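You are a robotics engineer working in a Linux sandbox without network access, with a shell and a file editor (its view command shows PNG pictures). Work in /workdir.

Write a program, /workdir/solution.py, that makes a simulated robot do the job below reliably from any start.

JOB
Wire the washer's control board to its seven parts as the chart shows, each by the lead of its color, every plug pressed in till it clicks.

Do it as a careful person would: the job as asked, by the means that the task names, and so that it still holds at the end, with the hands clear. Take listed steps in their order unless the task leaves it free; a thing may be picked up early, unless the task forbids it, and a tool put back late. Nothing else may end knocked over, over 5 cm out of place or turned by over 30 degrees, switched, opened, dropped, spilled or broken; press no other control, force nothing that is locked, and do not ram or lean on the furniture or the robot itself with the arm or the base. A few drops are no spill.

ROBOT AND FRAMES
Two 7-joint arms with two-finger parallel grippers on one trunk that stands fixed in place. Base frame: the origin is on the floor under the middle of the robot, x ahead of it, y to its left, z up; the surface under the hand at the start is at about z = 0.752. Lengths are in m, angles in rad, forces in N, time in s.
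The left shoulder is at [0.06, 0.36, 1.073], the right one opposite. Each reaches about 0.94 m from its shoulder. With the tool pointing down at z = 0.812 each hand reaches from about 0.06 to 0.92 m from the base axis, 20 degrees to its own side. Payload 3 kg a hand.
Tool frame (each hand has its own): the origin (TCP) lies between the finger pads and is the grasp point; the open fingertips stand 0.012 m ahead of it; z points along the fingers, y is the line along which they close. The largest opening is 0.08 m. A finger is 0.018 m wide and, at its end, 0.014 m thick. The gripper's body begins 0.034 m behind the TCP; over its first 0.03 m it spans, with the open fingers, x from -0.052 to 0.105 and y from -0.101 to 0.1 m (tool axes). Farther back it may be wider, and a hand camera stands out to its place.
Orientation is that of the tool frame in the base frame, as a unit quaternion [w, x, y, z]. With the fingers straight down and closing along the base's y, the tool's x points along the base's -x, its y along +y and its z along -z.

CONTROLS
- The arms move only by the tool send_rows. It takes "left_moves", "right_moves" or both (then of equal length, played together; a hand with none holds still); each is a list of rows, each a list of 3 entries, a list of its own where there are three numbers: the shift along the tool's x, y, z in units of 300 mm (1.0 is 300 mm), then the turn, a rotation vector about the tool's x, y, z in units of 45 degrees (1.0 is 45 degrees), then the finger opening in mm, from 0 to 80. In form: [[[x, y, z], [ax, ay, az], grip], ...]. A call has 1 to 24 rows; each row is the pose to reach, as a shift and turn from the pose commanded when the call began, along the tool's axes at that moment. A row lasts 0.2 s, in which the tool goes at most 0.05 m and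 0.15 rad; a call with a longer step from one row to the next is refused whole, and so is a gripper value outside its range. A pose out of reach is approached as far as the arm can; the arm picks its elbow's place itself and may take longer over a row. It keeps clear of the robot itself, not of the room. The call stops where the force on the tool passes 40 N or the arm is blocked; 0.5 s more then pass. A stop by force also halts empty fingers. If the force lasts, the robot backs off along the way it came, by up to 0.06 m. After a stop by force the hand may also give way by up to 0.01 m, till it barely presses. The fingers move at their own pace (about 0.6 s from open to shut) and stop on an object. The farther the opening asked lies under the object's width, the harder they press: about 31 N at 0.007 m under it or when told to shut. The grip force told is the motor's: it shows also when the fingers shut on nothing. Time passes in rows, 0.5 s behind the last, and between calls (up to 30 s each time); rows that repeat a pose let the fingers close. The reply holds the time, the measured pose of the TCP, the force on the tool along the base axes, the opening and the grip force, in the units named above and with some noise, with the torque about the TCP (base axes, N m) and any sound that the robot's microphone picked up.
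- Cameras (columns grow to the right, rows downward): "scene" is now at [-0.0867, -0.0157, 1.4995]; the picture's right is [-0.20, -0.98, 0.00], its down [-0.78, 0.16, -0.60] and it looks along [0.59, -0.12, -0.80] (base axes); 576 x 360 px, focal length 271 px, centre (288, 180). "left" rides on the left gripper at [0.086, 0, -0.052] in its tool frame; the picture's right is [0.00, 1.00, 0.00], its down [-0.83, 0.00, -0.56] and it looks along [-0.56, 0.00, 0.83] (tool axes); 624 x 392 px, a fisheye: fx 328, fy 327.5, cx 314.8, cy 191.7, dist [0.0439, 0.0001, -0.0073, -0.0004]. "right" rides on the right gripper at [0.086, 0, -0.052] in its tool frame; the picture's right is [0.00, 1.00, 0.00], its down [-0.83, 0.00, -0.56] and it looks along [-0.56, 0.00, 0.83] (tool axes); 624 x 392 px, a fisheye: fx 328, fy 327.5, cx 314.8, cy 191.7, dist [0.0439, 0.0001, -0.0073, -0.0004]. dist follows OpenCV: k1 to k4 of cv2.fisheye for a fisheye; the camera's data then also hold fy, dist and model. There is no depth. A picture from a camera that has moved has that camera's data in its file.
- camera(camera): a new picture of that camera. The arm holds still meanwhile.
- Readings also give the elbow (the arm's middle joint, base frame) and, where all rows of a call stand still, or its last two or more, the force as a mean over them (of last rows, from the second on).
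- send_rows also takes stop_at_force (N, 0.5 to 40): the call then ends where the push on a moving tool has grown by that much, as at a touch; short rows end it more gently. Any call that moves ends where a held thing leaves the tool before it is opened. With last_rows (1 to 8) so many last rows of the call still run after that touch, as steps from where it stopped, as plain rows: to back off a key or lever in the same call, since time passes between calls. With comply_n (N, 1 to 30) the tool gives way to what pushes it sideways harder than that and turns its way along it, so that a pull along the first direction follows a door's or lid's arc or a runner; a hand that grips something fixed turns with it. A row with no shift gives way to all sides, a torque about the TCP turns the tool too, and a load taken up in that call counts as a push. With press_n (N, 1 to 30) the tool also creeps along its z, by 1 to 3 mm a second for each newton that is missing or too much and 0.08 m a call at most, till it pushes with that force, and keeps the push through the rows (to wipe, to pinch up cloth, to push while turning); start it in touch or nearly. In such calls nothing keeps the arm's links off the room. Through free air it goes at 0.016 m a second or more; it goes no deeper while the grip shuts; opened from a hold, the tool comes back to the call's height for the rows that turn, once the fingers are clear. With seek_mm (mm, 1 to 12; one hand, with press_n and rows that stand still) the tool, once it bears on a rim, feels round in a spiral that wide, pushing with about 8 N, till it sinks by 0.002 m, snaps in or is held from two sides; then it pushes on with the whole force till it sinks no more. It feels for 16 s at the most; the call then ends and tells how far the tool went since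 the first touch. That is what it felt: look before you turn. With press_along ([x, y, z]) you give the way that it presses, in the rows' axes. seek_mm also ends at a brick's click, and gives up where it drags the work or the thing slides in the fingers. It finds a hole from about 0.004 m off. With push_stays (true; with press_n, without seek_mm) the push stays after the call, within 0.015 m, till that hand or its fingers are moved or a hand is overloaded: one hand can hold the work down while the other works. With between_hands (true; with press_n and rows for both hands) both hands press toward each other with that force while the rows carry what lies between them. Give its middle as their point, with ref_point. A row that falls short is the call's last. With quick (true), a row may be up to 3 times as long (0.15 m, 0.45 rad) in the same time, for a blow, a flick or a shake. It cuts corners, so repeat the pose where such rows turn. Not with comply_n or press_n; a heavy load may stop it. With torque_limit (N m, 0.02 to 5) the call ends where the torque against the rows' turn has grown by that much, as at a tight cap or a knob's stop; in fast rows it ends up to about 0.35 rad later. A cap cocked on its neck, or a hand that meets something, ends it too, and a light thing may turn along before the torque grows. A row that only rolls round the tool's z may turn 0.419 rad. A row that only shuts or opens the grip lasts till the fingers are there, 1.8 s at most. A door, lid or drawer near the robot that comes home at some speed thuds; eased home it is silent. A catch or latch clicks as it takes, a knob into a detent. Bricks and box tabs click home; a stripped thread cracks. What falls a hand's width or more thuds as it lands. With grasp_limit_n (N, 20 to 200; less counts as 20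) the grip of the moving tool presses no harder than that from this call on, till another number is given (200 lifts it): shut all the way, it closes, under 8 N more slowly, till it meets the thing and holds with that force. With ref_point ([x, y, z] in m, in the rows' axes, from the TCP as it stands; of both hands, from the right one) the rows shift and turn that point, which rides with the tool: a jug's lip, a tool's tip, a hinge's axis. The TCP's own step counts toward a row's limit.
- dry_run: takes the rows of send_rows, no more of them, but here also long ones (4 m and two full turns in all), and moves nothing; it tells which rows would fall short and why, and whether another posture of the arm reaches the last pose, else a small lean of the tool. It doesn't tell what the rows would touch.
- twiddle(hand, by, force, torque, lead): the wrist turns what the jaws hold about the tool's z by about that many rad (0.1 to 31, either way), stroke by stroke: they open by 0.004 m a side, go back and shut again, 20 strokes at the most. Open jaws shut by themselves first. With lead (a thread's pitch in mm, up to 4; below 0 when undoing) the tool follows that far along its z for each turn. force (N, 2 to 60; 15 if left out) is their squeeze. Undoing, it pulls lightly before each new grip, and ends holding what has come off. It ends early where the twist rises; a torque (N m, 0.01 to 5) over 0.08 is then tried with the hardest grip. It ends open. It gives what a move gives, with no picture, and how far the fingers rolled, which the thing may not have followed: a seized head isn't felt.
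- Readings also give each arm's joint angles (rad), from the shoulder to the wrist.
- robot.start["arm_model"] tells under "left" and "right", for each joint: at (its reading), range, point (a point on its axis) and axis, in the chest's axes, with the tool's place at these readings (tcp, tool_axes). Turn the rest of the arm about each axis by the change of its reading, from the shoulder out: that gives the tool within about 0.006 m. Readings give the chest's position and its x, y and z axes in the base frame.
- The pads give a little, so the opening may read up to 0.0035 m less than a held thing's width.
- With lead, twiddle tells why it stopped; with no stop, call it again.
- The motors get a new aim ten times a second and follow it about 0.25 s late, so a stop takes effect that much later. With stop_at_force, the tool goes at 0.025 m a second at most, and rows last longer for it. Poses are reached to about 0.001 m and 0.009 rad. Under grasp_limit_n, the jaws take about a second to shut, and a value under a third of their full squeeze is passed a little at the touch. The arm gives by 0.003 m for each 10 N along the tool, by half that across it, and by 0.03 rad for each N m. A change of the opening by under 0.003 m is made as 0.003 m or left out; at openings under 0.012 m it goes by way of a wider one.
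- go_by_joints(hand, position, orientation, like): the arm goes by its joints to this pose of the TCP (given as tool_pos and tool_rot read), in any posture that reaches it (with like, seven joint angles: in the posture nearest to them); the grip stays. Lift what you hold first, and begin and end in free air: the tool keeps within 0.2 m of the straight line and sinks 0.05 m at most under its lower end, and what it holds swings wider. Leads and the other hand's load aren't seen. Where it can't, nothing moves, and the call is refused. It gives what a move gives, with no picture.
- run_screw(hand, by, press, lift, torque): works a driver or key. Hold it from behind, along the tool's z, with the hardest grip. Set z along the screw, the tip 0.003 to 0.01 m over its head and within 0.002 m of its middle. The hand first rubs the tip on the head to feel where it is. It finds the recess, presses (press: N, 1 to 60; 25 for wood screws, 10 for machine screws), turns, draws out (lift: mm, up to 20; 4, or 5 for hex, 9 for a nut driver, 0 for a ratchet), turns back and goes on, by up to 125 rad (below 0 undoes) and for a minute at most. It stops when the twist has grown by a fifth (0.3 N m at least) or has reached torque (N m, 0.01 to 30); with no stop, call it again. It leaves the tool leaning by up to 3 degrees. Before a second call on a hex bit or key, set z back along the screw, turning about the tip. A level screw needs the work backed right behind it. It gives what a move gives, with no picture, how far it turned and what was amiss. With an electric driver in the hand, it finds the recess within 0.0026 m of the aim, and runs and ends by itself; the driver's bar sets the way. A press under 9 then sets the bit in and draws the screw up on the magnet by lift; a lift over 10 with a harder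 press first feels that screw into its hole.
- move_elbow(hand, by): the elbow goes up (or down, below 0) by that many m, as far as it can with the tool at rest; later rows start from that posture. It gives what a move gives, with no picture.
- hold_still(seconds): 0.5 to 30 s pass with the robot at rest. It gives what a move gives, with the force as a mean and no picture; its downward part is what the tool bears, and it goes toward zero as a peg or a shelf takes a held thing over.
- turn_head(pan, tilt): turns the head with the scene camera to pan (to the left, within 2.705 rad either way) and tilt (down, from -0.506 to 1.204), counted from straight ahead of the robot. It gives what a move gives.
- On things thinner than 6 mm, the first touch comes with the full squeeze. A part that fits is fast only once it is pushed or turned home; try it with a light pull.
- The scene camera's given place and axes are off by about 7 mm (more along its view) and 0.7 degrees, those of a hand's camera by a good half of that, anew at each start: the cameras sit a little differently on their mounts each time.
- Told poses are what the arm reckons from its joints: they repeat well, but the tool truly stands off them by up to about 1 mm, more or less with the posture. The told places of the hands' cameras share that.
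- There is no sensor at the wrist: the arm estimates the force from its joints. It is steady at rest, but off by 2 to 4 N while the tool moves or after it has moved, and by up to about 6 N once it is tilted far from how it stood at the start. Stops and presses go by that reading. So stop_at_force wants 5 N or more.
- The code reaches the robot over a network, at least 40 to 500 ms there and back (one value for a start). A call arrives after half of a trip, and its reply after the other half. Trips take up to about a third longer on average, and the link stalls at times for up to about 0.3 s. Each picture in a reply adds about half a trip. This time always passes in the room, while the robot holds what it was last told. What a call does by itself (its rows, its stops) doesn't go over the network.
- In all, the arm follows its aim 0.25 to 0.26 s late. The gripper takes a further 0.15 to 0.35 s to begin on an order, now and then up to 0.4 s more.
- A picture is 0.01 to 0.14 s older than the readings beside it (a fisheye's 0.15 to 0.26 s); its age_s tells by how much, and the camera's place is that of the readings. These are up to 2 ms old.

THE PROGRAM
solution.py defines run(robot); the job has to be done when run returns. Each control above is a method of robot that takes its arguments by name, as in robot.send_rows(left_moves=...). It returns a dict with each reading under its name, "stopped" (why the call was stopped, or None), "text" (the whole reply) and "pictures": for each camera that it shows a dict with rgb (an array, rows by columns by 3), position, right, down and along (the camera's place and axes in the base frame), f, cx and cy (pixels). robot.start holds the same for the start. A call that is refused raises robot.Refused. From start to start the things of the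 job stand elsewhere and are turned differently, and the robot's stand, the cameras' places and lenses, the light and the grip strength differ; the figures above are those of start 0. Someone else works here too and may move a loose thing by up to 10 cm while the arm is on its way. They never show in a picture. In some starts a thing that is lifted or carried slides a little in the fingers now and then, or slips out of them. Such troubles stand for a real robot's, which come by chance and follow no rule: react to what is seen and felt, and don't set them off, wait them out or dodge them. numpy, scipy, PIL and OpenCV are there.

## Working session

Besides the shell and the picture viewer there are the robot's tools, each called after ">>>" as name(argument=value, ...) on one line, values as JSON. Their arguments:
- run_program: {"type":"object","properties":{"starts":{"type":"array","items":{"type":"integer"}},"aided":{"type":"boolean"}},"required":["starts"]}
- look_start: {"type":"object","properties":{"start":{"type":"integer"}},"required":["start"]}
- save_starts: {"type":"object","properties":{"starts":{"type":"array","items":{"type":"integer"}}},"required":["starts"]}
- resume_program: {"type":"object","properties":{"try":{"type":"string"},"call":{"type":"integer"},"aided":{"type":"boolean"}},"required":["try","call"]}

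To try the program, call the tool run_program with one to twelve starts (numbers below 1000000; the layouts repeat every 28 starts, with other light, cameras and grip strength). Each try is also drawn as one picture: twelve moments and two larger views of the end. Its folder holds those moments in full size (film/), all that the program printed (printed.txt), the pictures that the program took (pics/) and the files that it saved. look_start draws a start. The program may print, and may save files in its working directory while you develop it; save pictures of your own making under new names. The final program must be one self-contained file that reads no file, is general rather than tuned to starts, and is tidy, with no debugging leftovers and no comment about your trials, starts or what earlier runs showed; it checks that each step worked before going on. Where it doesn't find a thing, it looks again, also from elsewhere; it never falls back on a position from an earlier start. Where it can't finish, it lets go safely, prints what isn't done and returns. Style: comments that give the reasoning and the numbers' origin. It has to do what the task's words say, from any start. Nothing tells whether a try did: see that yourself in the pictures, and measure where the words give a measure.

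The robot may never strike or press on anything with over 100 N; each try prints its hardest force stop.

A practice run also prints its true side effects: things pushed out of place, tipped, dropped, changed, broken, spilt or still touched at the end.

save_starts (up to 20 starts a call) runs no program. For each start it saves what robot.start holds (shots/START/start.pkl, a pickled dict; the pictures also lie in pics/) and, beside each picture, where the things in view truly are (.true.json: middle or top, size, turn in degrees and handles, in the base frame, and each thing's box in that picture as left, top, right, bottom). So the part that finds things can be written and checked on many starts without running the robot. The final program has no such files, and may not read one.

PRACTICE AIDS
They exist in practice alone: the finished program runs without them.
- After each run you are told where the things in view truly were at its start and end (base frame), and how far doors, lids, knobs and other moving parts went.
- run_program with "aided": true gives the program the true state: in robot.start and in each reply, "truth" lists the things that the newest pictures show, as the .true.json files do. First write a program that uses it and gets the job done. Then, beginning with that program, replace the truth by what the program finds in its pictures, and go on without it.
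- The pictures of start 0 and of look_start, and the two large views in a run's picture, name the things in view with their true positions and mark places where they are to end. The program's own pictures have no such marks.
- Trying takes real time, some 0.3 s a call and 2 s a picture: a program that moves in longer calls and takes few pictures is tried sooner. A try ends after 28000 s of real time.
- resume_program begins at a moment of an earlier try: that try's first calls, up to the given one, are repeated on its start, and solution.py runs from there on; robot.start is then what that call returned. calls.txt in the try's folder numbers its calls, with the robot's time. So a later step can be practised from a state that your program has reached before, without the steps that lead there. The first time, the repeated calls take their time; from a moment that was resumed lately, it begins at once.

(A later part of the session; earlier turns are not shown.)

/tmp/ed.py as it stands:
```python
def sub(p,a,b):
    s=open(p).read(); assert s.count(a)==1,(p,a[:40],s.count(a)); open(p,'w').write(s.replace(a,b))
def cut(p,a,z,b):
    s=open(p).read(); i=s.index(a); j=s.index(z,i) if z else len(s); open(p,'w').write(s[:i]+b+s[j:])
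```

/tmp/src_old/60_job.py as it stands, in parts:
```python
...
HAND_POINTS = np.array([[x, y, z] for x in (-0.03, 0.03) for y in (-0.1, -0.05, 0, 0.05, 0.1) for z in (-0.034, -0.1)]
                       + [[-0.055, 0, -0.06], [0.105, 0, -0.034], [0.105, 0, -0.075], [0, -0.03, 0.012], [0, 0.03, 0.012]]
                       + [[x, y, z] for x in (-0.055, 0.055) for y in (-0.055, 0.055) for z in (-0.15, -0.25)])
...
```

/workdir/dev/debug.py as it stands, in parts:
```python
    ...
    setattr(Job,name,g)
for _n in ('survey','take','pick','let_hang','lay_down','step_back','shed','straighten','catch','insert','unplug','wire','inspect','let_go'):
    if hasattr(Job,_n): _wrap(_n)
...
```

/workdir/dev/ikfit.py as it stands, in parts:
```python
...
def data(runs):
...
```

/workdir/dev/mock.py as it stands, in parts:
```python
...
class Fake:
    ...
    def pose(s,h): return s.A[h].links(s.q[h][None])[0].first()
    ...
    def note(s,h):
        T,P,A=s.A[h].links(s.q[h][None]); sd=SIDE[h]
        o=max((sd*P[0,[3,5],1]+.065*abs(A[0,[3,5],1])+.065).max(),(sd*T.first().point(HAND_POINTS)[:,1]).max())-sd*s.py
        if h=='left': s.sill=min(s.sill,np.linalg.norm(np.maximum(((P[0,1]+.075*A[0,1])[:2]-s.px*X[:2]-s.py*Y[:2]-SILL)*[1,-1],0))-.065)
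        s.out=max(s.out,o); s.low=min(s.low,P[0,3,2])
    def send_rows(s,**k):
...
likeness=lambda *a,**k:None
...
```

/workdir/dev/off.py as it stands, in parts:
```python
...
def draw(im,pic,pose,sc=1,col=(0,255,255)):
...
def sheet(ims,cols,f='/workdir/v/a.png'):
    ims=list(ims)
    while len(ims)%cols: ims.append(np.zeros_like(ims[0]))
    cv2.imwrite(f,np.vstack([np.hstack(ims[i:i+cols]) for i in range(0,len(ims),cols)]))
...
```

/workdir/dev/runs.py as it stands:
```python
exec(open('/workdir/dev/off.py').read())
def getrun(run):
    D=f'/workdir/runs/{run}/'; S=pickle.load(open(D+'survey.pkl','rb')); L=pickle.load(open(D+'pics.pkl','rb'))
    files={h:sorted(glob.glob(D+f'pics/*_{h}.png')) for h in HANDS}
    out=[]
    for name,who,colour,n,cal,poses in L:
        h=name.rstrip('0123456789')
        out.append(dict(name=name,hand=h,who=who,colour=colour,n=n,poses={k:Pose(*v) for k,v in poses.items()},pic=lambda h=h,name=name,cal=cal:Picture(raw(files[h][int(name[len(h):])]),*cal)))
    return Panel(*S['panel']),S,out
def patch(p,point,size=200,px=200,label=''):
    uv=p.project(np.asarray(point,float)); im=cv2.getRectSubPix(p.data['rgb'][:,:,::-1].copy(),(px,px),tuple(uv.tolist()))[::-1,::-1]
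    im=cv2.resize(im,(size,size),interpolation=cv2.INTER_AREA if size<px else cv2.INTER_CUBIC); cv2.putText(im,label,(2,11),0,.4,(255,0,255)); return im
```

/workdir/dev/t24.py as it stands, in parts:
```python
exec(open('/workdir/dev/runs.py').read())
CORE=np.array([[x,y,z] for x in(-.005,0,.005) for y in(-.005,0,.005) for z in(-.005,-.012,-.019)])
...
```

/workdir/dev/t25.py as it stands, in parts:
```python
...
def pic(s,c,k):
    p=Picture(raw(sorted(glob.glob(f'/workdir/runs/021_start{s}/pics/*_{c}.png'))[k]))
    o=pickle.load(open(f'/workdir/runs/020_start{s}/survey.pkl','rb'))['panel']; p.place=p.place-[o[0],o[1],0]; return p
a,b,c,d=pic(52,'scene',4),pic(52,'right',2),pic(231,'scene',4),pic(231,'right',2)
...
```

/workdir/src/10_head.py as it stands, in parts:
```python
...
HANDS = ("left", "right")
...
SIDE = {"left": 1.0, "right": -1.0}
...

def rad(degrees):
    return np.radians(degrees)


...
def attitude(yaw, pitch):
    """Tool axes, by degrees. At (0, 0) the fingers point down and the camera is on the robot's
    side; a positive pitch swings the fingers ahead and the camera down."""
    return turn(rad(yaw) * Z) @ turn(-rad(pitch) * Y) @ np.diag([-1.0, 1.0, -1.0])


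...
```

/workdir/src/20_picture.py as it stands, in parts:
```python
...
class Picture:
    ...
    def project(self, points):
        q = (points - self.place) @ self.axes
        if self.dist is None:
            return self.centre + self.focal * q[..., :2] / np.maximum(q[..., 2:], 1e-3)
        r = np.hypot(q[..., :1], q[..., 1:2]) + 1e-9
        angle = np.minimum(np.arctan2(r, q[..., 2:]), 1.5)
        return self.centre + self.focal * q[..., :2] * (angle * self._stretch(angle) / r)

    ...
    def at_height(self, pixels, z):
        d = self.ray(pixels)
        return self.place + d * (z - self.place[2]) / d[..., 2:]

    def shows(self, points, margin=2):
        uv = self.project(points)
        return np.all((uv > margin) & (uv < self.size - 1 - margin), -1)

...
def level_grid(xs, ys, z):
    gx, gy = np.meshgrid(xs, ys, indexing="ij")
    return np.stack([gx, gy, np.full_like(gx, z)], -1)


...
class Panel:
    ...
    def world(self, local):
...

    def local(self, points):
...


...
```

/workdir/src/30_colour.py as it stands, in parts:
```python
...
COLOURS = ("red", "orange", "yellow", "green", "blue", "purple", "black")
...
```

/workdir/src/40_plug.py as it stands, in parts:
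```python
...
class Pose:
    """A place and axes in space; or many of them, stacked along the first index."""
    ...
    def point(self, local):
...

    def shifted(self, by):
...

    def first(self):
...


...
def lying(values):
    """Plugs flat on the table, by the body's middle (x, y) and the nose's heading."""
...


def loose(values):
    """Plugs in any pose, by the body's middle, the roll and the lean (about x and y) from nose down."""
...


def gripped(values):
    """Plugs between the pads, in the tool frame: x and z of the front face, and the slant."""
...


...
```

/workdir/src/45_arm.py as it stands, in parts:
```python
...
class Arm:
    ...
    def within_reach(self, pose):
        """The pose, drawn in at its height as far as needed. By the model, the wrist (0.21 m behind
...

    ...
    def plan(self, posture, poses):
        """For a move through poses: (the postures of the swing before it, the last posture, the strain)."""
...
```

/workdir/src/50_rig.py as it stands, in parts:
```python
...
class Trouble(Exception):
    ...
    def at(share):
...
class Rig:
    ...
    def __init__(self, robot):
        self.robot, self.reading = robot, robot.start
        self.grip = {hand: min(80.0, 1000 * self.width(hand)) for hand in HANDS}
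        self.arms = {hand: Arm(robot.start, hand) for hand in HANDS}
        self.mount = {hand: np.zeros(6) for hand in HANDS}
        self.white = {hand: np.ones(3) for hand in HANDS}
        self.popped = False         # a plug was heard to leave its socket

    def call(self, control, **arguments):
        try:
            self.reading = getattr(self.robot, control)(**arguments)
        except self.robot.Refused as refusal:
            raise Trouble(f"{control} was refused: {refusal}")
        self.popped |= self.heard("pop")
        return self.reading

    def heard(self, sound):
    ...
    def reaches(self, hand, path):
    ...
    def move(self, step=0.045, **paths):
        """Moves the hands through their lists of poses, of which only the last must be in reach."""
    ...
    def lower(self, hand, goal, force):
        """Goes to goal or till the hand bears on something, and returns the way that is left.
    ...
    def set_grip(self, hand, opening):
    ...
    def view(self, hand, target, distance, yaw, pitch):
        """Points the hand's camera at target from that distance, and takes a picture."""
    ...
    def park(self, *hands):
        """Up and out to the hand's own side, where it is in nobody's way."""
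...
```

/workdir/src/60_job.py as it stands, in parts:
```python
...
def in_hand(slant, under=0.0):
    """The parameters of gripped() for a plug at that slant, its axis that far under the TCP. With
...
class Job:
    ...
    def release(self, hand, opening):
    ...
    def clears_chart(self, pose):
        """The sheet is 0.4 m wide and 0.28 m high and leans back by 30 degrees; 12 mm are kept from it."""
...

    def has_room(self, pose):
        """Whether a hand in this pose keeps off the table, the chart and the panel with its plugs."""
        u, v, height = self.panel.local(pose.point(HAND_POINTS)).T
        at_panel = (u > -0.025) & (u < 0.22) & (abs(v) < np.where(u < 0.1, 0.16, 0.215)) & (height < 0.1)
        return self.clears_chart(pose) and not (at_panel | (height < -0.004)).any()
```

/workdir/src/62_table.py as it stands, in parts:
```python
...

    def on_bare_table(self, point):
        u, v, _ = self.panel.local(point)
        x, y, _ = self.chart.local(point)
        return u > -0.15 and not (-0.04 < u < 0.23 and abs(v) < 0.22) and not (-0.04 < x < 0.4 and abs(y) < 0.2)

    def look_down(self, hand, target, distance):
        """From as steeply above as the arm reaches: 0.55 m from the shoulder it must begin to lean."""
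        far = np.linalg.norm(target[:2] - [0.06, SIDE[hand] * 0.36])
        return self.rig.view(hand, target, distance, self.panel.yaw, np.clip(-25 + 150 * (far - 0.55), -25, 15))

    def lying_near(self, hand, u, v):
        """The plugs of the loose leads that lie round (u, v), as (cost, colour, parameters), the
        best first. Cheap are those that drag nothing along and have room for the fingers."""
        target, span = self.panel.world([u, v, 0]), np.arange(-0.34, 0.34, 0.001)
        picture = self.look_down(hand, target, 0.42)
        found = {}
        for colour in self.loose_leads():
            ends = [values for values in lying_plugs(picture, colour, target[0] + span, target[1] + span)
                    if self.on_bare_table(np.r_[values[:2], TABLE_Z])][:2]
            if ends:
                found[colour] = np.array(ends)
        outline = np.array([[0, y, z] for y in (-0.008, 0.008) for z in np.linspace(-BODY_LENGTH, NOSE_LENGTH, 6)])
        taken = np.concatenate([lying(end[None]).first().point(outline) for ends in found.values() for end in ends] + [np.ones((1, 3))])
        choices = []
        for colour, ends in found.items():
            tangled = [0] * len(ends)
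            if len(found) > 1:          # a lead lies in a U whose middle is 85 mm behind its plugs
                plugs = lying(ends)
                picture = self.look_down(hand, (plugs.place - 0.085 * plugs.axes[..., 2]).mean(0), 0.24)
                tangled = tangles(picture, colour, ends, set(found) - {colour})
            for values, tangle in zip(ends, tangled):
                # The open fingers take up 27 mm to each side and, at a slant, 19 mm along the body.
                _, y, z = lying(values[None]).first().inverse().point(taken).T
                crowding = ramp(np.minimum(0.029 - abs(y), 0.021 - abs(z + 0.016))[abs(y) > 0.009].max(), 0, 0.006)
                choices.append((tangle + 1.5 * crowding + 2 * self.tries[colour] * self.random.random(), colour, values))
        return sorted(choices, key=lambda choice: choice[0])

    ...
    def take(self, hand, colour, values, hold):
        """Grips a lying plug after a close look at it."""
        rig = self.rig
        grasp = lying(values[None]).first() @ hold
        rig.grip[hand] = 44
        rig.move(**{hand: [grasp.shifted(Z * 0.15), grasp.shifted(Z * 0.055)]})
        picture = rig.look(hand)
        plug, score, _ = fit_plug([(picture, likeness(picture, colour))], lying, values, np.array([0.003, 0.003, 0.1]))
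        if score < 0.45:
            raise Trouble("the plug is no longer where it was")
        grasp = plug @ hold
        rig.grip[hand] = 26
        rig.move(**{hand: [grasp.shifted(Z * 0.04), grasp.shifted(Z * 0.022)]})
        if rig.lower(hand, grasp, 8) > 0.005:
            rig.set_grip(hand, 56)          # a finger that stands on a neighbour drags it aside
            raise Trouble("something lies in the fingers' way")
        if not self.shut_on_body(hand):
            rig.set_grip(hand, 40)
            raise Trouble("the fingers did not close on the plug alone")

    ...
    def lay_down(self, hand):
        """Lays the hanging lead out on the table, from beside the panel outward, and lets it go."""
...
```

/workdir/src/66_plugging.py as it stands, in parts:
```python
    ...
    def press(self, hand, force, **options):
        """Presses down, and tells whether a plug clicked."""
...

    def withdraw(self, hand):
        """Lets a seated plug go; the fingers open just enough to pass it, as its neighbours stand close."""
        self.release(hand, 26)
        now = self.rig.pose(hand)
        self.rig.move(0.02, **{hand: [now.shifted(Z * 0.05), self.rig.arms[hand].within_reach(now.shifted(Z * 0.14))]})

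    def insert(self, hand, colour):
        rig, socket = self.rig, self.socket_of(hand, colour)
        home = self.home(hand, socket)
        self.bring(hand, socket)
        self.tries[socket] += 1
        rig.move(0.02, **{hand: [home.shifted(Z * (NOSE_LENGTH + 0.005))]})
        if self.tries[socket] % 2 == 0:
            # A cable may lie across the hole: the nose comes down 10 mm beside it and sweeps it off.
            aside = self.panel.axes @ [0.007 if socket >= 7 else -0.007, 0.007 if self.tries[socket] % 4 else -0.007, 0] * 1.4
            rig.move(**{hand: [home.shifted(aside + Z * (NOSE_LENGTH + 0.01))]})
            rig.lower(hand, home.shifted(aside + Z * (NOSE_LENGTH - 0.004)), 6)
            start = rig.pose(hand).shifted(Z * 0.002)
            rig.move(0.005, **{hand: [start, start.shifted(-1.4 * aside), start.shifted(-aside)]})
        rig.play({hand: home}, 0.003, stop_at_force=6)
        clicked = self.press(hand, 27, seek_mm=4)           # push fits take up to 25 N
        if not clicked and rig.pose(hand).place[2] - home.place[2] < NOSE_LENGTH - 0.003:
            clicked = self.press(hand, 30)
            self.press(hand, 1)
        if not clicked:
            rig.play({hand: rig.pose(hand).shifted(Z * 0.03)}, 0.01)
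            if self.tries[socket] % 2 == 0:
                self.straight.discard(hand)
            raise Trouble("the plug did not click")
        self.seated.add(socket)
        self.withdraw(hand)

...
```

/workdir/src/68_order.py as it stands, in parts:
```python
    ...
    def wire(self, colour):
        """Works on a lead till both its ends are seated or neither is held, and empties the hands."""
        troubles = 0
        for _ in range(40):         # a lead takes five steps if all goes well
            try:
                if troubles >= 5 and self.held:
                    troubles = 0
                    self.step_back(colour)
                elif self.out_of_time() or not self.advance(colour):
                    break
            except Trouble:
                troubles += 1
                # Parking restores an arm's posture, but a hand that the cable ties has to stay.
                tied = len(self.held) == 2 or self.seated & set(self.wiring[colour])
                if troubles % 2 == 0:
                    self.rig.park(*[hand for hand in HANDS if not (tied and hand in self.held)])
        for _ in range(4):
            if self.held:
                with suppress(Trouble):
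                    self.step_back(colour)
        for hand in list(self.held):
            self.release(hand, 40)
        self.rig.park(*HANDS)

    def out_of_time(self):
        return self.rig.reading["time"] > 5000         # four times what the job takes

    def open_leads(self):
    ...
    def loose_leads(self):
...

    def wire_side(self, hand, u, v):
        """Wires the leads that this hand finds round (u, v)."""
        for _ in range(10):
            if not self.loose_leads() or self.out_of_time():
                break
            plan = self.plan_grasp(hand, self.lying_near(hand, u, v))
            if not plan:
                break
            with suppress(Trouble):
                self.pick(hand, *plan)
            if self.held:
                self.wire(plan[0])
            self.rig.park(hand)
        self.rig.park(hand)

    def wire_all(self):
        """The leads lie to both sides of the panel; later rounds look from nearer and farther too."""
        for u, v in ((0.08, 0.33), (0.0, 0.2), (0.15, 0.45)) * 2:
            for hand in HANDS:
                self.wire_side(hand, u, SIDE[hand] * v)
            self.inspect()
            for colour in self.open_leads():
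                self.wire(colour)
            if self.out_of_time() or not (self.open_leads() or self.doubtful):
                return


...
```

```bash
cd /workdir && for s in 59 64 66 67; do echo "== $s"; grep -B12 "TROUBLE in take" runs/020_start$s/log.txt | grep -v swing | cut -c1-250 | tail -9; done
```

```text
== 59
 645.3 #370 plan ('yellow', array([0.4992, 0.2555, 4.5821]), array([0.006 , 0.0166, 0.7854])) dry runs 0
 645.3 #370 pick left yellow [0.4992 0.2555 4.5821] [0.006  0.0166 0.7854]
 645.3 #370 take left yellow [0.4992 0.2555 4.5821]
 651.8 #373    fit take ['left33'] 0.84 start [0.4992 0.2555 4.5821] -> [0.4976 0.2579 4.5682]
 656.2 #376    send_rows ['l'] stopped: stopped in row 4 (left hand): TOUCH heard: None [-3.  1.  2.] [-1.  0.  1.] []
 656.2 #376    play left miss [-0.1 -0.3 15.2] [ 0.002 -0.002 -0.001]
 657.4 #377    send_rows ['l'] stopped: stopped in row 2 (left hand): TOUCH heard: None [-4.  0.  2.] [-2.  1.  1.] []
 657.4 #377    play left miss [-0.  -0.3 15.2] [ 0.002 -0.002 -0.001]
 658.8 #378  TROUBLE in take : something lies in the fingers' way
== 64
 583.8 #337 plan ('blue', array([0.4815, 0.1736, 4.7131]), array([0.006 , 0.0166, 0.7854])) dry runs 0
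 583.8 #337 pick left blue [0.4815 0.1736 4.7131] [0.006  0.0166 0.7854]
 583.8 #337 take left blue [0.4815 0.1736 4.7131]
 590.4 #340    fit take ['left33'] 0.89 start [0.4815 0.1736 4.7131] -> [0.4827 0.1739 4.7477]
 594.1 #343    send_rows ['l'] stopped: stopped in row 5 (left hand): TOUCH heard: None [ 1. -2.  2.] [ 1. -0. -1.] []
 594.1 #343    play left miss [0.2 0.4 8.8] [ 0.    -0.006 -0.002]
 595.2 #344    send_rows ['l'] stopped: stopped in row 3 (left hand): TOUCH heard: None [ 0. -1.  2.] [ 0.  0. -0.] []
 595.2 #344    play left miss [0.5 0.6 8.6] [-0.001 -0.     0.001]
 596.6 #345  TROUBLE in take : something lies in the fingers' way
== 66
 560.4 #355 plan ('blue', array([0.3395, 0.2257, 4.3371]), array([0.006 , 0.0166, 0.7854])) dry runs 0
 560.4 #355 pick left blue [0.3395 0.2257 4.3371] [0.006  0.0166 0.7854]
 560.4 #355 take left blue [0.3395 0.2257 4.3371]
 566.4 #358    fit take ['left33'] 0.9 start [0.3395 0.2257 4.3371] -> [0.3383 0.2247 4.3621]
 570.5 #361    send_rows ['l'] stopped: stopped in row 5 (left hand): TOUCH heard: None [1. 3. 1.] [1. 0. 2.] []
 570.5 #361    play left miss [ 0.3 -0.2 11.5] [-0.003 -0.     0.003]
 571.4 #362    send_rows ['l'] stopped: stopped in row 2 (left hand): TOUCH heard: None [0. 2. 1.] [0. 0. 1.] []
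 571.4 #362    play left miss [ 0.3 -0.2 11.4] [-0.003 -0.     0.003]
 572.8 #363  TROUBLE in take : something lies in the fingers' way
== 67
1121.7 #604 plan ('black', array([ 0.7994, -0.4144,  1.7009]), array([0.0043, 0.0183, 0.7854])) dry runs 0
1121.7 #604 pick right black [ 0.7994 -0.4144  1.7009] [0.0043 0.0183 0.7854]
1121.7 #604 take right black [ 0.7994 -0.4144  1.7009]
1127.6 #607    fit take ['right41'] 0.68 start [ 0.7994 -0.4144  1.7009] -> [ 0.8012 -0.4147  1.6672]
1132.1 #610    send_rows ['r'] stopped: stopped in row 4 (right hand): TOUCH heard: None [-2. -0.  1.] [0. 0. 2.] []
1132.1 #610    play right miss [ 0.3 -1.  19.4] [-0.002  0.004 -0.003]
1133.5 #611    send_rows ['r'] stopped: stopped in row 3 (right hand): TOUCH heard: None [-3. -1.  1.] [2. 0. 2.] []
1133.5 #611    play right miss [ 0.4 -2.9 19. ] [-0.007  0.003  0.001]
1135.0 #612  TROUBLE in take : something lies in the fingers' way
```

```bash
cd /workdir && python3 - <<'E'
exec(open('/workdir/dev/runs.py').read())
ims=[]
for s,ns in ((59,(355,380)),(64,(322,346)),(66,(340,364)),(67,(595,613))):
    panel,S,L=getrun(f'020_start{s}')
    T=[l for l in L if l['who']=='take' and ns[0]<l['n']<ns[1]+20][:3]
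    for l in T:
        p=l['pic'](); ims.append(patch(p,l['poses'][l['hand']].place-Z*.06,300,220,f"{s} {l['n']} {l['colour']}"))
    while len(ims)%3: ims.append(np.zeros_like(ims[0]))
sheet([ims[i] for i in (0,3,6,9,1,4,7,10,2,5,8,11)],4)
E
grep -c "TROUBLE in take" runs/020_start{59,64,66,67}/log.txt
```

```text
runs/020_start59/log.txt:2
runs/020_start64/log.txt:2
runs/020_start66/log.txt:2
runs/020_start67/log.txt:1
```

View /workdir/v/a.png

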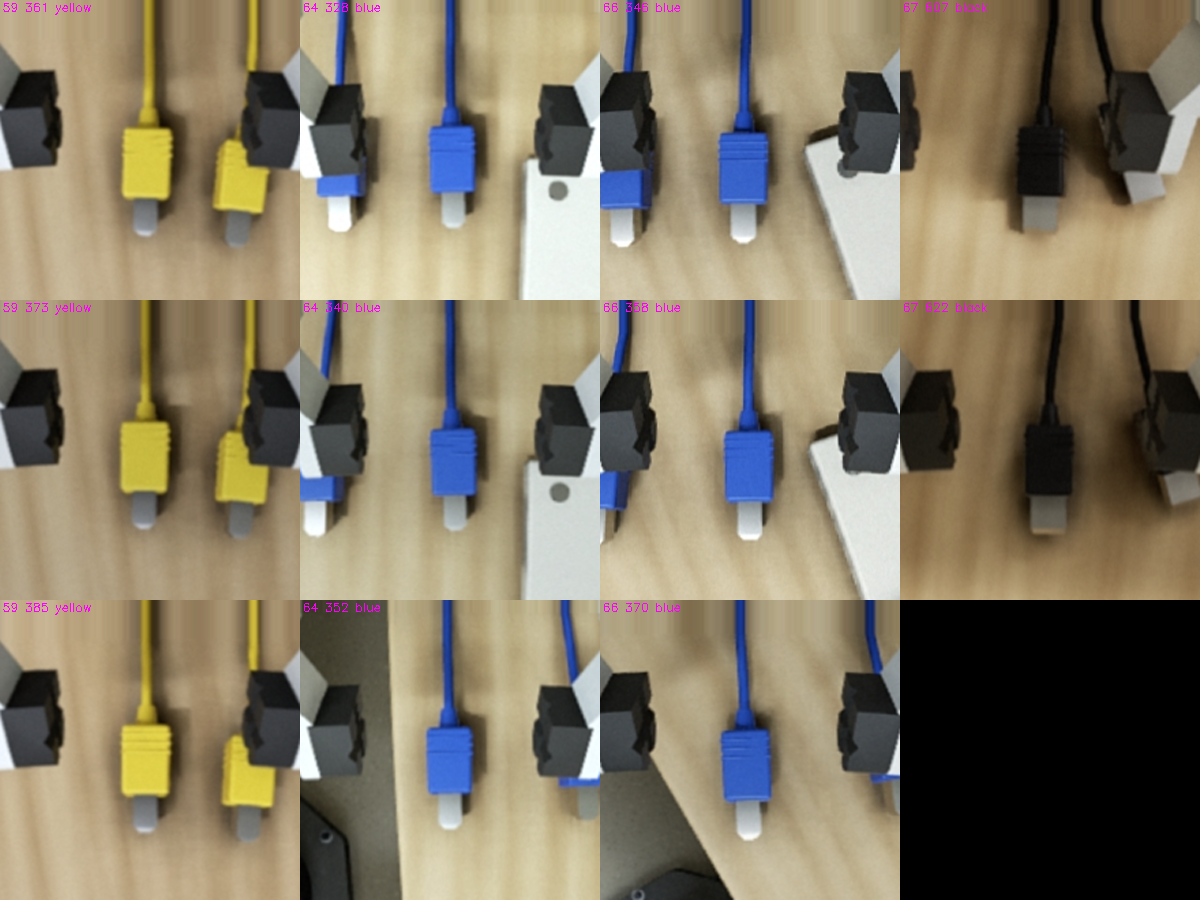

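```bash
cd /workdir && for s in 60 67 70 750; do echo "== $s"; grep -v "swing" runs/020_start$s/log.txt | grep -B9 -A8 "TROUBLE in insert" | cut -c1-200 | sed -e 's/  */ /g' | head -30; done
```

```text
== 60
 132.0 #87 fit loose ['right8', 'right9'] 0.87 [ 0.4917 0.2439 0.988 0.619 0.1077 -0.0107]
 142.4 #93 fit catch ['right8', 'right9', 'right10'] 0.8 start [ 0.4917 0.2439 0.988 0.619 0.1077 -0.0107] -> [ 0.4915 0.2434 0.9889 0.6248 0.0904 -0.0221]
 146.7 #96 shut right 15.9
 146.7 #96 insert left yellow
 157.4 #101 send_rows ['l'] stopped: stopped in row 6 (left hand): TOUCH heard: None [ 1. -1. -3.] [0. 0. 0.] []
 157.4 #101 play left miss [ 0.4 -0.4 9.2] [0.004 0.002 0.004]
 165.2 #102 send_rows ['l'] stopped: stopped in row 8 (left hand): SANK heard: None [ 1. -0. -0.] [ 1. -0. -0.] ['the left tool went since the first touch: [0.0006, 0.0007, -0.0025]']
 167.6 #103 send_rows ['l'] stopped: None heard: None [-11. 3. 29.] [ 1. -0. 0.] []
 169.8 #104 send_rows ['l'] stopped: None heard: None [-1. -1. 2.] [ 1. -0. 0.] []
 171.4 #105 TROUBLE in insert : the plug did not click
 171.4 #105 insert left yellow
 175.3 #109 send_rows ['l'] stopped: stopped in row 5 (left hand): TOUCH heard: None [-0. -2. 1.] [ 0. -1. 0.] []
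 175.3 #109 play left miss [-0.1 -0.7 2.6] [ 0. 0.002 -0.006]
 176.4 #110 send_rows ['l'] stopped: stopped in row 2 (left hand): TOUCH heard: None [-1. -2. 1.] [ 0. -1. 0.] []
 176.4 #110 play left miss [-0. -0.8 2.6] [ 0. 0. -0.006]
 181.6 #114 send_rows ['l'] stopped: stopped in row 3 (left hand): TOUCH heard: None [ 0. -1. 0.] [-1. -0. 1.] []
 181.6 #114 play left miss [ 0.5 -0.7 11.8] [ 0. 0.002 -0.006]
 188.3 #115 send_rows ['l'] stopped: stopped in row 8 (left hand): SANK heard: None [ 0. -2. 0.] [1. 0. 2.] ['the left tool went since the first touch: [0.0027, 0.0007, -0.0064]']
 190.5 #116 send_rows ['l'] stopped: None heard: None [-9. 3. 27.] [1. 0. 2.] []
 192.7 #117 send_rows ['l'] stopped: None heard: None [-1. -0. 3.] [1. 0. 1.] []
 194.4 #118 TROUBLE in insert : the plug did not click
 194.4 #118 let_hang left
 203.7 #122 straighten right yellow [ 0.48 -0.1902 1.26 ]
 217.5 #132 fit straighten ['left17', 'right11'] 0.46 start [0.0108 0.0122 0.9076] -> [0.0102 0.0113 0.9469]
 222.1 #135 shut left 7.2
 228.2 #138 shut right 15.6
 229.2 #139 shut right 15.6
 236.4 #143 catch left yellow
 257.6 #157 fit loose ['left18', 'left19'] 0.64 [ 0.5089 -0.1835 1.0084 1.714 -0.0204 0.7606]
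== 67
1269.7 #685 shut right 10.9
1278.6 #691 shut left 15.3
1279.7 #692 shut left 15.3
1285.0 #696 insert left black
1301.5 #704 send_rows ['l'] stopped: stopped in row 6 (left hand): TOUCH heard: None [-1. 0. 0.] [ 1. 2. -1.] []
1301.5 #704 play left miss [ 1.3 -0.6 8.9] [0. 0.002 0.003]
1309.8 #705 send_rows ['l'] stopped: stopped in row 8 (left hand): SANK heard: None [-2. 1. -0.] [-1. 2. -0.] ['the left tool went since the first touch: [0.0007, -0.0006, -0.0048]']
1312.1 #706 send_rows ['l'] stopped: None heard: None [-14. 15. 30.] [-0. 2. -0.] []
1314.4 #707 send_rows ['l'] stopped: None heard: None [-4. 2. 2.] [-2. 1. -1.] []
1316.1 #708 TROUBLE in insert : the plug did not click
1316.1 #708 insert left black
1320.3 #712 send_rows ['l'] stopped: stopped in row 5 (left hand): TOUCH heard: None [-2. 0. 1.] [ 1. 0. -0.] []
1320.3 #712 play left miss [-0.3 -0.3 4.3] [ 0.004 -0. -0.003]
1321.7 #713 send_rows ['l'] stopped: stopped in row 3 (left hand): TOUCH heard: None [-2. 0. 1.] [ 0. 0. -1.] []
1321.7 #713 play left miss [-0.2 -0.2 4.3] [ 0.004 -0. -0.003]
1327.5 #717 send_rows ['l'] stopped: stopped in row 5 (left hand): TOUCH heard: None [-1. -1. 1.] [ 0. 1. -1.] []
1327.5 #717 play left miss [ 0.7 -0.6 9.3] [ 0.004 -0. -0.003]
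1330.9 #718 send_rows ['l'] stopped: stopped in row 8 (left hand): SANK heard: snap [-2. -0. 1.] [0. 0. 0.] ['the left tool went since the first touch: [0.0002, 0.0, -0.0076]']
== 70
 428.0 #266 fit loose ['right18', 'right19'] 0.91 [ 0.4743 0.1075 0.9854 1.0435 0.049 -0.0275]
 434.2 #269 fit catch ['right18', 'right19', 'right20'] 0.91 start [ 0.4743 0.1075 0.9854 1.0435 0.049 -0.0275] -> [ 0.4743 0.108 0.9853 1.0204 0.0843 -0.0424]
 438.9 #272 shut right 15.8
 438.9 #272 insert left green
 449.0 #277 send_rows ['l'] stopped: stopped in row 6 (left hand): TOUCH heard: None [-0. 0. 2.] [-1. -1. -2.] []
 449.0 #277 play left miss [1. 0.6 7.7] [-0.002 0.002 -0. ]
 456.9 #278 send_rows ['l'] stopped: stopped in row 8 (left hand): SANK heard: None [-1. 2. 2.] [-1. -1. -2.] ['the left tool went since the first touch: [0.0006, -0.0003, -0.0025]']
 459.1 #279 send_rows ['l'] stopped: None heard: None [-8. 14. 30.] [-1. -1. -2.] []
 461.2 #280 send_rows ['l'] stopped: None heard: None [-1. -0. 1.] [-1. -1. -2.] []
 462.8 #281 TROUBLE in insert : the plug did not click
 462.8 #281 insert left green
 466.4 #285 send_rows ['l'] stopped: stopped in row 5 (left hand): TOUCH heard: None [-2. -0. 0.] [-0. -1. -2.] []
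 466.4 #285 play left miss [0. 0.3 3.6] [-0.006 0.002 0.002]
 467.4 #286 send_rows ['l'] stopped: stopped in row 2 (left hand): TOUCH heard: None [-1. -1. -0.] [-1. -1. -2.] []
 467.4 #286 play left miss [0. 0.4 3.6] [-0.006 0.002 0.002]
 472.5 #290 send_rows ['l'] stopped: stopped in row 5 (left hand): TOUCH heard: None [ 1. -2. 1.] [-0. -1. -1.] []
 472.5 #290 play left miss [0.7 0.4 8. ] [-0.002 0.002 0.002]
 480.6 #291 send_rows ['l'] stopped: stopped in row 8 (left hand): SANK heard: None [0. 2. 0.] [ 1. -2. -1.] ['the left tool went since the first touch: [0.0005, -0.0001, -0.0039]']
== 750
1221.9 #680 shut right 7.3
1233.0 #687 shut left 16.1
1234.0 #688 shut left 16.1
1242.0 #692 insert left black
1258.6 #700 send_rows ['l'] stopped: stopped in row 6 (left hand): TOUCH heard: None [ 1. 2. -2.] [-1. 1. 0.] []
1258.6 #700 play left miss [1. 0.3 8.5] [0.002 0.004 0.002]
1264.9 #701 send_rows ['l'] stopped: stopped in row 8 (left hand): SANK heard: None [ 1. 2. -2.] [-1. 2. 0.] ['the left tool went since the first touch: [-0.0002, 0.0002, -0.0059]']
1267.2 #702 send_rows ['l'] stopped: None heard: None [-13. 16. 30.] [-1. 2. 0.] []
1269.6 #703 send_rows ['l'] stopped: None heard: None [-0. 4. 1.] [-1. 2. 0.] []
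1271.3 #704 TROUBLE in insert : the plug did not click
1271.3 #704 insert left black
1275.9 #708 send_rows ['l'] stopped: stopped in row 5 (left hand): TOUCH heard: None [ 2. 2. -2.] [-2. 1. 0.] []
1275.9 #708 play left miss [ 0.1 -0.7 2. ] [-0.004 -0. -0. ]
1282.6 #713 send_rows ['l'] stopped: stopped in row 3 (left hand): TOUCH heard: None [ 2. 2. -4.] [-1. 0. 1.] []
1282.6 #713 play left miss [0.7 0.9 9.2] [-0.002 -0. 0.002]
1286.0 #714 send_rows ['l'] stopped: stopped in row 8 (left hand): SANK heard: snap [ 1. 2. -0.] [-1. 0. 0.] ['the left tool went since the first touch: [-0.0003, 0.0001, -0.0084]']
1299.3 #722 inspect
```

```bash
cd /workdir && python3 - <<'E'
exec(open('/workdir/dev/runs.py').read())
ims=[]
for s in (60,67,70,750):
    panel,S,L=getrun(f'020_start{s}')
    T=[l for l in L if l['who']=='_br2'][:2]
    for l in T:
        p=l['pic'](); tool=l['poses'][l['hand']]
        im=cv2.resize(p.data['rgb'][:,:,::-1].copy(),None,fx=2,fy=2,interpolation=cv2.INTER_CUBIC); draw(im,p,tool@gripped(in_hand(0)[None]).first(),2)
        uv=p.project(tool.point([0,0,.025]))*2
        im=cv2.getRectSubPix(im,(400,400),tuple(uv.tolist()))[::-1,::-1].copy(); cv2.putText(im,f"{s} {l['n']} {l['colour']}",(2,14),0,.5,(255,0,255)); ims.append(im)
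sheet(ims,3)
E
grep -v swing runs/020_start60/log.txt | sed -n 14,26p | cut -c1-200;  grep -v swing runs/020_start70/log.txt | grep -A8 "#291" | cut -c1-200
```

```text
 100.8 #66    shut right 10.8
 105.8 #69    shut left 15.9
 106.8 #70    shut left 15.9
 111.7 #74 catch right yellow
 132.0 #87    fit loose ['right8', 'right9'] 0.87 [ 0.4917  0.2439  0.988   0.619   0.1077 -0.0107]
 142.4 #93    fit catch ['right8', 'right9', 'right10'] 0.8 start [ 0.4917  0.2439  0.988   0.619   0.1077 -0.0107] -> [ 0.4915  0.2434  0.9889  0.6248  0.0904 -0.0221]
 146.7 #96    shut right 15.9
 146.7 #96 insert left yellow
 157.4 #101    send_rows ['l'] stopped: stopped in row 6 (left hand): TOUCH heard: None [ 1. -1. -3.] [0. 0. 0.] []
 157.4 #101    play left miss [ 0.4 -0.4  9.2] [0.004 0.002 0.004]
 165.2 #102    send_rows ['l'] stopped: stopped in row 8 (left hand): SANK heard: None [ 1. -0. -0.] [ 1. -0. -0.] ['the left tool went since the first touch: [0.0006, 0.0007, -0.0025]']
 167.6 #103    send_rows ['l'] stopped: None heard: None [-11.   3.  29.] [ 1. -0.  0.] []
 169.8 #104    send_rows ['l'] stopped: None heard: None [-1. -1.  2.] [ 1. -0.  0.] []
 480.6 #291    send_rows ['l'] stopped: stopped in row 8 (left hand): SANK heard: None [0. 2. 0.] [ 1. -2. -1.] ['the left tool went since the first touch: [0.0005, -0.0001, -0.0039]']
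 482.7 #292    send_rows ['l'] stopped: None heard: snap [-8. 14. 31.] [ 1. -2. -1.] []
 484.9 #293    send_rows ['l'] stopped: None heard: None [-1.  1.  3.] [ 1. -2. -1.] []
 489.4 #296 straighten right green [ 0.4802 -0.1961  0.9988]
 500.0 #304    fit straighten ['left30', 'right21'] 0.57 start [0.0108 0.0122 0.9076] -> [0.0103 0.0102 0.8823]
 503.9 #307    shut left 10.9
 508.7 #310    shut right 15.2
 509.7 #311    shut right 15.2
 514.5 #315 insert right green
```

View /workdir/v/a.png

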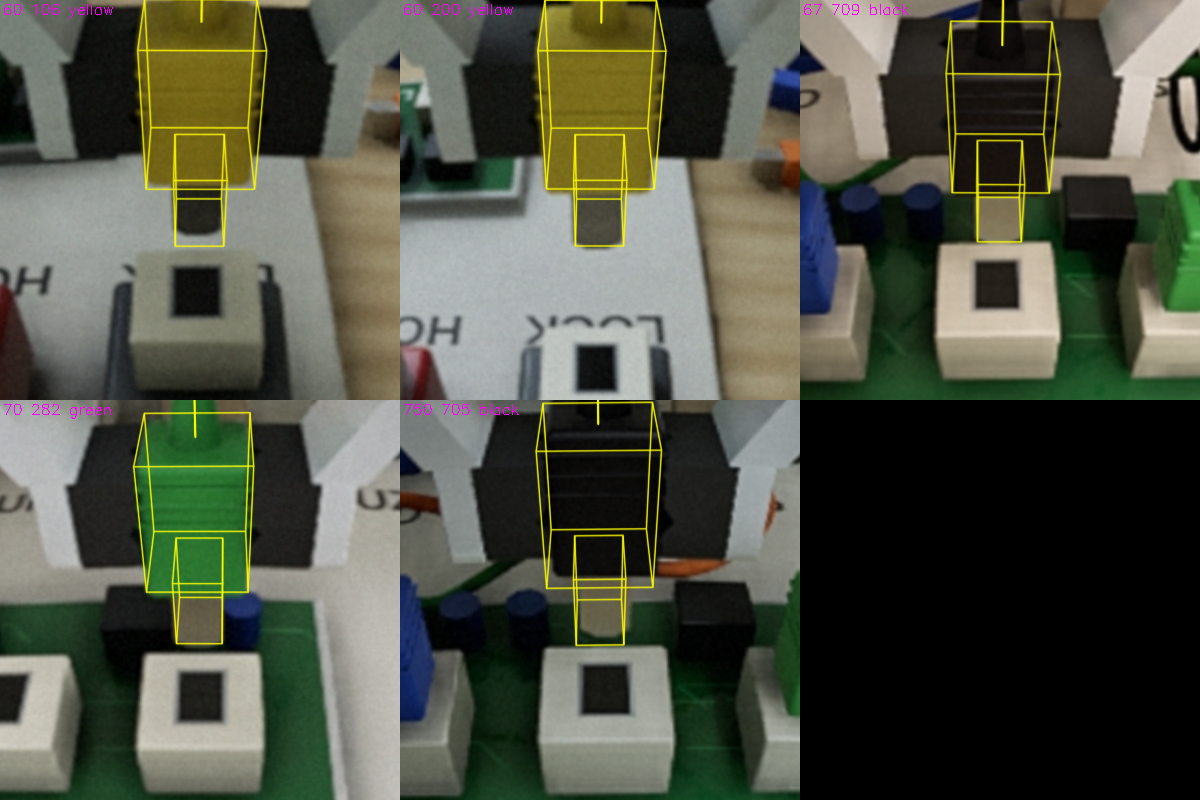

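```bash
cd /workdir && grep -n "" runs/020_start70/calls.txt | sed -n 277,282p; cat > solution.py <<'E'
import numpy as np
def run(robot):
    def show(t,r): print(t,r['time'],np.round(r['left_tool_pos'],4),r['left_tool_rot'],r['left_wrist_force'],r['left_ft_torque'],r.get('heard'),str(r['stopped'])[:60])
    show('start',robot.start)
    z=[[[0,0,0],[0,0,0],0]]
    show('p20',robot.send_rows(left_moves=z*6,press_n=20))
    show('p1',robot.send_rows(left_moves=z*6,press_n=1))
    show('p20c',robot.send_rows(left_moves=z*8,press_n=20,comply_n=2))
    show('p30c',robot.send_rows(left_moves=z*8,press_n=30,comply_n=2))
    show('p1',robot.send_rows(left_moves=z*6,press_n=1))
E
```

```text
277:277 447.2 s send_rows
278:278 449.0 s send_rows
279:279 456.9 s send_rows
280:280 459.1 s send_rows
281:281 461.2 s send_rows
282:282 462.8 s send_rows
```

>>> resume_program(try="020_start70", call=279)

```text
start 70: the program ran to its end; ended at 466 s after 5 calls; force stops 0; side effects: wb green lead a is still touched; wb green lead b is still touched; picture: runs/022_start70/film.png
truly, at the start (base frame, m): yellow lead middle [0.531, 0.287, 0.743]; yellow plug middle [0.498, 0.193, 0.748], turned -107.0 degrees; yellow plug middle [0.538, 0.181, 0.748], turned -157.0 degrees; red lead middle [0.452, -0.521, 0.746]; red plug middle [0.406, -0.427, 0.748], turned -81.0 degrees; red plug middle [0.474, -0.414, 0.748], turned -88.0 degrees; purple lead middle [0.399, -0.508, 0.743]; purple plug middle [0.345, -0.419, 0.748], turned -68.0 degrees; purple plug middle [0.385, -0.405, 0.748], turned -19.0 degrees; blue lead middle [0.31, 0.304, 0.743]; blue plug middle [0.304, 0.2, 0.748], turned -84.0 degrees; blue plug middle [0.346, 0.206, 0.748], turned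 -81.0 degrees; green lead middle [0.615, 0.325, 0.743]; green plug middle [0.557, 0.24, 0.748], turned -68.0 degrees; green plug middle [0.595, 0.223, 0.748], turned -116.0 degrees; orange lead middle [0.409, 0.267, 0.743]
truly, at the end (base frame, m): yellow lead middle [0.5, 0.009, 0.815]; yellow plug middle [0.56, 0.086, 0.804], turned 0.0 degrees; yellow plug middle [0.405, -0.016, 0.784], turned -180.0 degrees; red lead middle [0.452, -0.521, 0.746]; red plug middle [0.406, -0.427, 0.748], turned -81.0 degrees; red plug middle [0.474, -0.414, 0.748], turned -88.0 degrees; purple lead middle [0.399, -0.508, 0.743]; purple plug middle [0.345, -0.419, 0.748], turned -68.0 degrees; purple plug middle [0.385, -0.405, 0.748], turned -19.0 degrees; blue lead middle [0.31, 0.304, 0.743]; blue plug middle [0.304, 0.2, 0.748], turned -84.0 degrees; blue plug middle [0.346, 0.206, 0.748], turned -81.0 degrees; green lead middle [0.481, -0.295, 0.871]; green plug middle [0.405, -0.226, 0.784], turned 180.0 degrees; green plug middle [0.48, -0.41, 0.908], turned -90.0 degrees; orange lead middle [0.502, -0.14, 0.811]
start 456.9 [ 0.4066 -0.2261  0.7985] [-0.009, -0.001, 1.0, 0.003] [-0.9, 2.5, 1.5] [-0.14, -0.13, 0.14] None stopped in row 8 (left hand): it sank and bears again, or is
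p20 458.7 [ 0.4066 -0.2262  0.7983] [-0.008, 0.0, 1.0, 0.003] [-5.2, 9.3, 19.5] [0.05, -0.1, 0.1] None None
p1 460.4 [ 0.4066 -0.2262  0.7983] [-0.008, -0.001, 1.0, 0.003] [-0.8, 0.6, 1.5] [-0.12, -0.2, 0.1] None None
p20c 462.6 [ 0.4064 -0.2259  0.7976] [-0.005, -0.001, 1.0, -0.001] [-0.9, 2.3, 20.1] [-0.12, -0.15, 0.13] None None
p30c 464.7 [ 0.4064 -0.2257  0.7954] [-0.001, -0.001, 1.0, -0.003] [-2.4, 2.5, 30.3] [-0.14, -0.26, 0.14] snap None
p1 466.5 [ 0.4063 -0.2252  0.7955] [-0.004, -0.001, 1.0, -0.003] [4.8, -10.8, 0.9] [-0.39, -0.29, 0.15] None None
```

```bash
cd /workdir && cat > /tmp/e.py <<'E'
exec(open('/workdir/dev/ed.py').read())
sub('src/66_plugging.py','''    def withdraw(self''','''    def press_hard(self, hand):
        """The arm bends aside under load and jams the nose, so here the hand gives way sideways."""
        clicked = self.press(hand, 30, comply_n=2)
        self.press(hand, 1, comply_n=2)
        return clicked

    def withdraw(self''')
sub('src/66_plugging.py','''            clicked = self.press(hand, 30)
            self.press(hand, 1)
''','''            clicked = self.press_hard(hand)
''')
sub('src/66_plugging.py','''                            self.press(hand, 30)
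''','''                            self.press_hard(hand)
''')
sub('src/50_rig.py','''        self.popped = False         # a plug was heard to leave its socket
''','''        self.popped = False         # a plug was heard to leave its socket
        self.bumps = 0              # how often an arm has touched the room
''')
sub('src/50_rig.py','''        self.popped |= self.heard("pop")
''','''        self.popped |= self.heard("pop")
        self.bumps += "leant on" in self.reading["text"]
''')
s=open('src/68_order.py').read().replace('out_of_time','must_stop'); open('src/68_order.py','w').write(s)
sub('src/68_order.py','''        return self.rig.reading["time"] > 5000         # four times what the job takes
''','''        """After four times what the job takes, or where the room is narrower than reckoned."""
        return self.rig.reading["time"] > 5000 or self.rig.bumps > 8
''')
cut('src/60_job.py','    def has_room(self',None,'''    def has_room(self, pose):
        """Whether a hand in this pose keeps off the table, the chart and both rows with their plugs.
        The rows are widened by half the spacing of the hand's points."""
        u, v, height = self.panel.local(pose.point(HAND_POINTS)).T
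        board = (abs(u) < 0.035) & (abs(v) < 0.16) & (height < 0.075)
        parts = (abs(u - 0.165) < 0.055) & (abs(v) < 0.215) & (height < 0.095)
        return self.clears_chart(pose) and not (board | parts | (height < -0.004)).any()
''')
cut('src/62_table.py','    def on_bare_table','    def look_down','''    def on_bare_table(self, point):
        """The table's edge is 0.16 m before the board, and the chart's stand is 0.4 m wide."""
        u, v, _ = self.panel.local(point)
        x, y, _ = self.chart.local(point)
        return u > -0.15 and not on_plate(u, v) and not (-0.04 < x < 0.4 and abs(y) < 0.2)

''')
sub('src/10_head.py','''def rad(degrees):''','''def on_plate(u, v):
    """Whether places in the panel's frame are over its base plate, which is 10 mm thick."""
    return (u > -0.05) & (u < 0.22) & (abs(v) < 0.225)


def rad(degrees):''')
sub('src/62_table.py','''        taken = np.concatenate([lying(end[None]).first().point(outline) for ends in found.values() for end in ends] + [np.ones((1, 3))])
''','''        plate = level_grid(span[::5], span[::5], 0.0)
        taken = np.concatenate([lying(end[None]).first().point(outline) for ends in found.values() for end in ends]
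                               + [self.panel.world(plate[on_plate(plate[..., 0], plate[..., 1])])])
''')
sub('src/62_table.py','rig.grip[hand] = 26','rig.grip[hand] = 23')
open('src/62_table.py','a').write('''
    def grasp_cable(self, hand, cable, others):
        """A pose for gripping a cable where it runs level and alone, or None."""
        ways = []
        for point in self.random.permutation(cable)[:150]:
            near = cable[np.linalg.norm(cable - point, axis=1) < 0.02]
            spreads, axes = np.linalg.eigh(np.cov(np.r_[near, [point]].T))
            # 40 mm of a cable spread by 11 mm along it and 1 mm across; lettering is shorter and wider.
            if spreads[2] < 0.008 ** 2 or spreads[1] > 0.0025 ** 2 or abs(axes[2, 2]) > 0.7:
                continue
            gaps = np.linalg.norm((others - point)[:, :2], axis=1).min(initial=0.03)
            heading = np.degrees(np.arctan2(axes[1, 2], axes[0, 2]))
            for askew in (0, 25, -25, 180, 205, 155):
                for pitch in (0, -25):
                    grasp = Pose(point + 0.005 * Z, attitude(heading + askew, pitch))
                    grasp = grasp.shifted(Z * max(self.panel.origin[2] + 0.013 - grasp.place[2], 0))
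                    ways.append((-100 * gaps + (askew % 180 != 0) / 2 + self.random.random(), grasp))
        for _, grasp in [way for way in sorted(ways, key=lambda way: way[0]) if self.has_room(way[1])][:40]:
            if self.rig.reaches(hand, [grasp.shifted(Z * 0.15), grasp]):
                return grasp
        return None

    def fetch(self, hand, colour, anywhere):
        """Moves a lead that has fallen onto the panel (or lies anywhere with its plugs out of reach)
        to the bare table, by its cable. Tells whether it tried."""
        rig, side = self.rig, SIDE[hand]
        rig.grip[hand] = 80
        target = self.panel.world([0.07, side * (0.25 if anywhere and self.tries["fetch", colour] % 2 else 0.1), 0.02])
        pictures = [rig.view(hand, target, 0.33, yaw, pitch) for yaw, pitch in ((0, -25), (70, -10), (-70, -10))]
        cables = {c: cable_points(pictures, c, self.panel.origin[2] + np.arange(0, 0.11, 0.0015)) for c in COLOURS}
        cable = cables.pop(colour)
        u, v, _ = self.panel.local(cable).T
        if not (anywhere or on_plate(u, v).sum() > 100):
            return False
        grasp = self.grasp_cable(hand, cable[(u > -0.16) & (u < 0.28)], np.concatenate(list(cables.values())))
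        if grasp is None:
            return False
        self.tries["fetch", colour] += 1
        rig.grip[hand] = 20
        rig.move(**{hand: [grasp.shifted(Z * 0.15), grasp.shifted(Z * 0.03)]})
        rig.lower(hand, grasp, 6)
        rig.set_grip(hand, 0)
        try:
            # A cable is too thin to be felt between the pads; what counts is that it comes freely.
            if rig.lower(hand, rig.arms[hand].within_reach(grasp.shifted(Z * 0.3)), 6) < 0.02:
                self.lay_down(hand)
        finally:
            self.release(hand, 40)
        return True
''')
open('src/40_plug.py','a').write('''

def cable_points(pictures, colour, heights):
    """Points in space at which all the pictures show something thin in this colour."""
    # Seen from 0.3 m, a cable is 4 pixels wide and a plug 17.
    thin = [cv2.morphologyEx(likeness(p, colour, vivid=1.2), cv2.MORPH_TOPHAT, np.ones((9, 9))) for p in pictures]
    pixels = np.argwhere(thin[0] > 0.5)[:, ::-1]
    points = np.concatenate([pictures[0].at_height(pixels, z) for z in heights] + [np.zeros((1, 3))])
    return points[np.min([p.at(points, t) * p.shows(points) for p, t in zip(pictures, thin)], 0) > 0.5]
''')
sub('src/68_order.py','''                self.wire(plan[0])
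            self.rig.park(hand)
''','''                self.wire(plan[0])
                self.retrieve(plan[0], anywhere=False)
            self.rig.park(hand)
''')
sub('src/68_order.py','''    def wire_side(self''','''    def retrieve(self, colour, anywhere):
        """Lets either hand fetch a lead that is still loose."""
        for hand in HANDS[::-1 if self.tries["fetch", colour] % 4 > 1 else 1]:
            if colour in self.loose_leads() and not self.must_stop():
                tried = False
                with suppress(Trouble):
                    tried = self.fetch(hand, colour, anywhere)
                self.rig.park(hand)
                if tried:
                    return

    def wire_side(self''')
sub('src/68_order.py','''                self.wire(colour)
            if self.must''','''                self.wire(colour)
                self.retrieve(colour, anywhere=True)
            if self.must''')
sub('dev/debug.py',"'inspect','let_go')","'inspect','fetch','grip_seated')")
open('dev/debug.py','a').write('''
_gc=Job.grasp_cable
def _gc2(self,hand,cable,others):
    g=_gc(self,hand,cable,others); note('   cable',len(cable),len(others),g and (self.panel.local(g.place),g.axes[:,1],g.axes[:,2])); return g
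Job.grasp_cable=_gc2
''')
E
python3 /tmp/e.py && cat > dev/e12.py <<'E'
# drop experiment: wires two leads, then lets the third fall over the panel, and goes on as usual (two more leads)
_pick=Job.pick; _D=[0]
def _pk(self,hand,*a):
    _pick(self,hand,*a)
    if len(self.seated)==4 and _D[0]<2:
        _D[0]+=1; r=np.random.default_rng(int(self.rig.reading['time']*10))
        self.rig.move(.03,**{hand:[Pose(self.panel.world([r.uniform(.03,.1),r.uniform(-.05,.2),r.uniform(.42,.5)]),attitude(r.uniform(-40,60),0))]})
        note('DROP'); self.rig.set_grip(hand,40); self.rig.call('hold_still',seconds=1); self.rig.set_grip(hand,0)
Job.pick=_pk
Job.must_stop=lambda self:(len(self.seated)>=8 and not self.held) or self.rig.reading['time']>1500
E
dev/mk.sh dev/debug.py dev/e12.py; python3 dev/mock.py "[(.405,-.15)]"
```

```text
1464 solution.py
[ 0.405 -0.15 ] out 0.714 sill 0.021 low 1.2 swings 84 calls 527 open []
```

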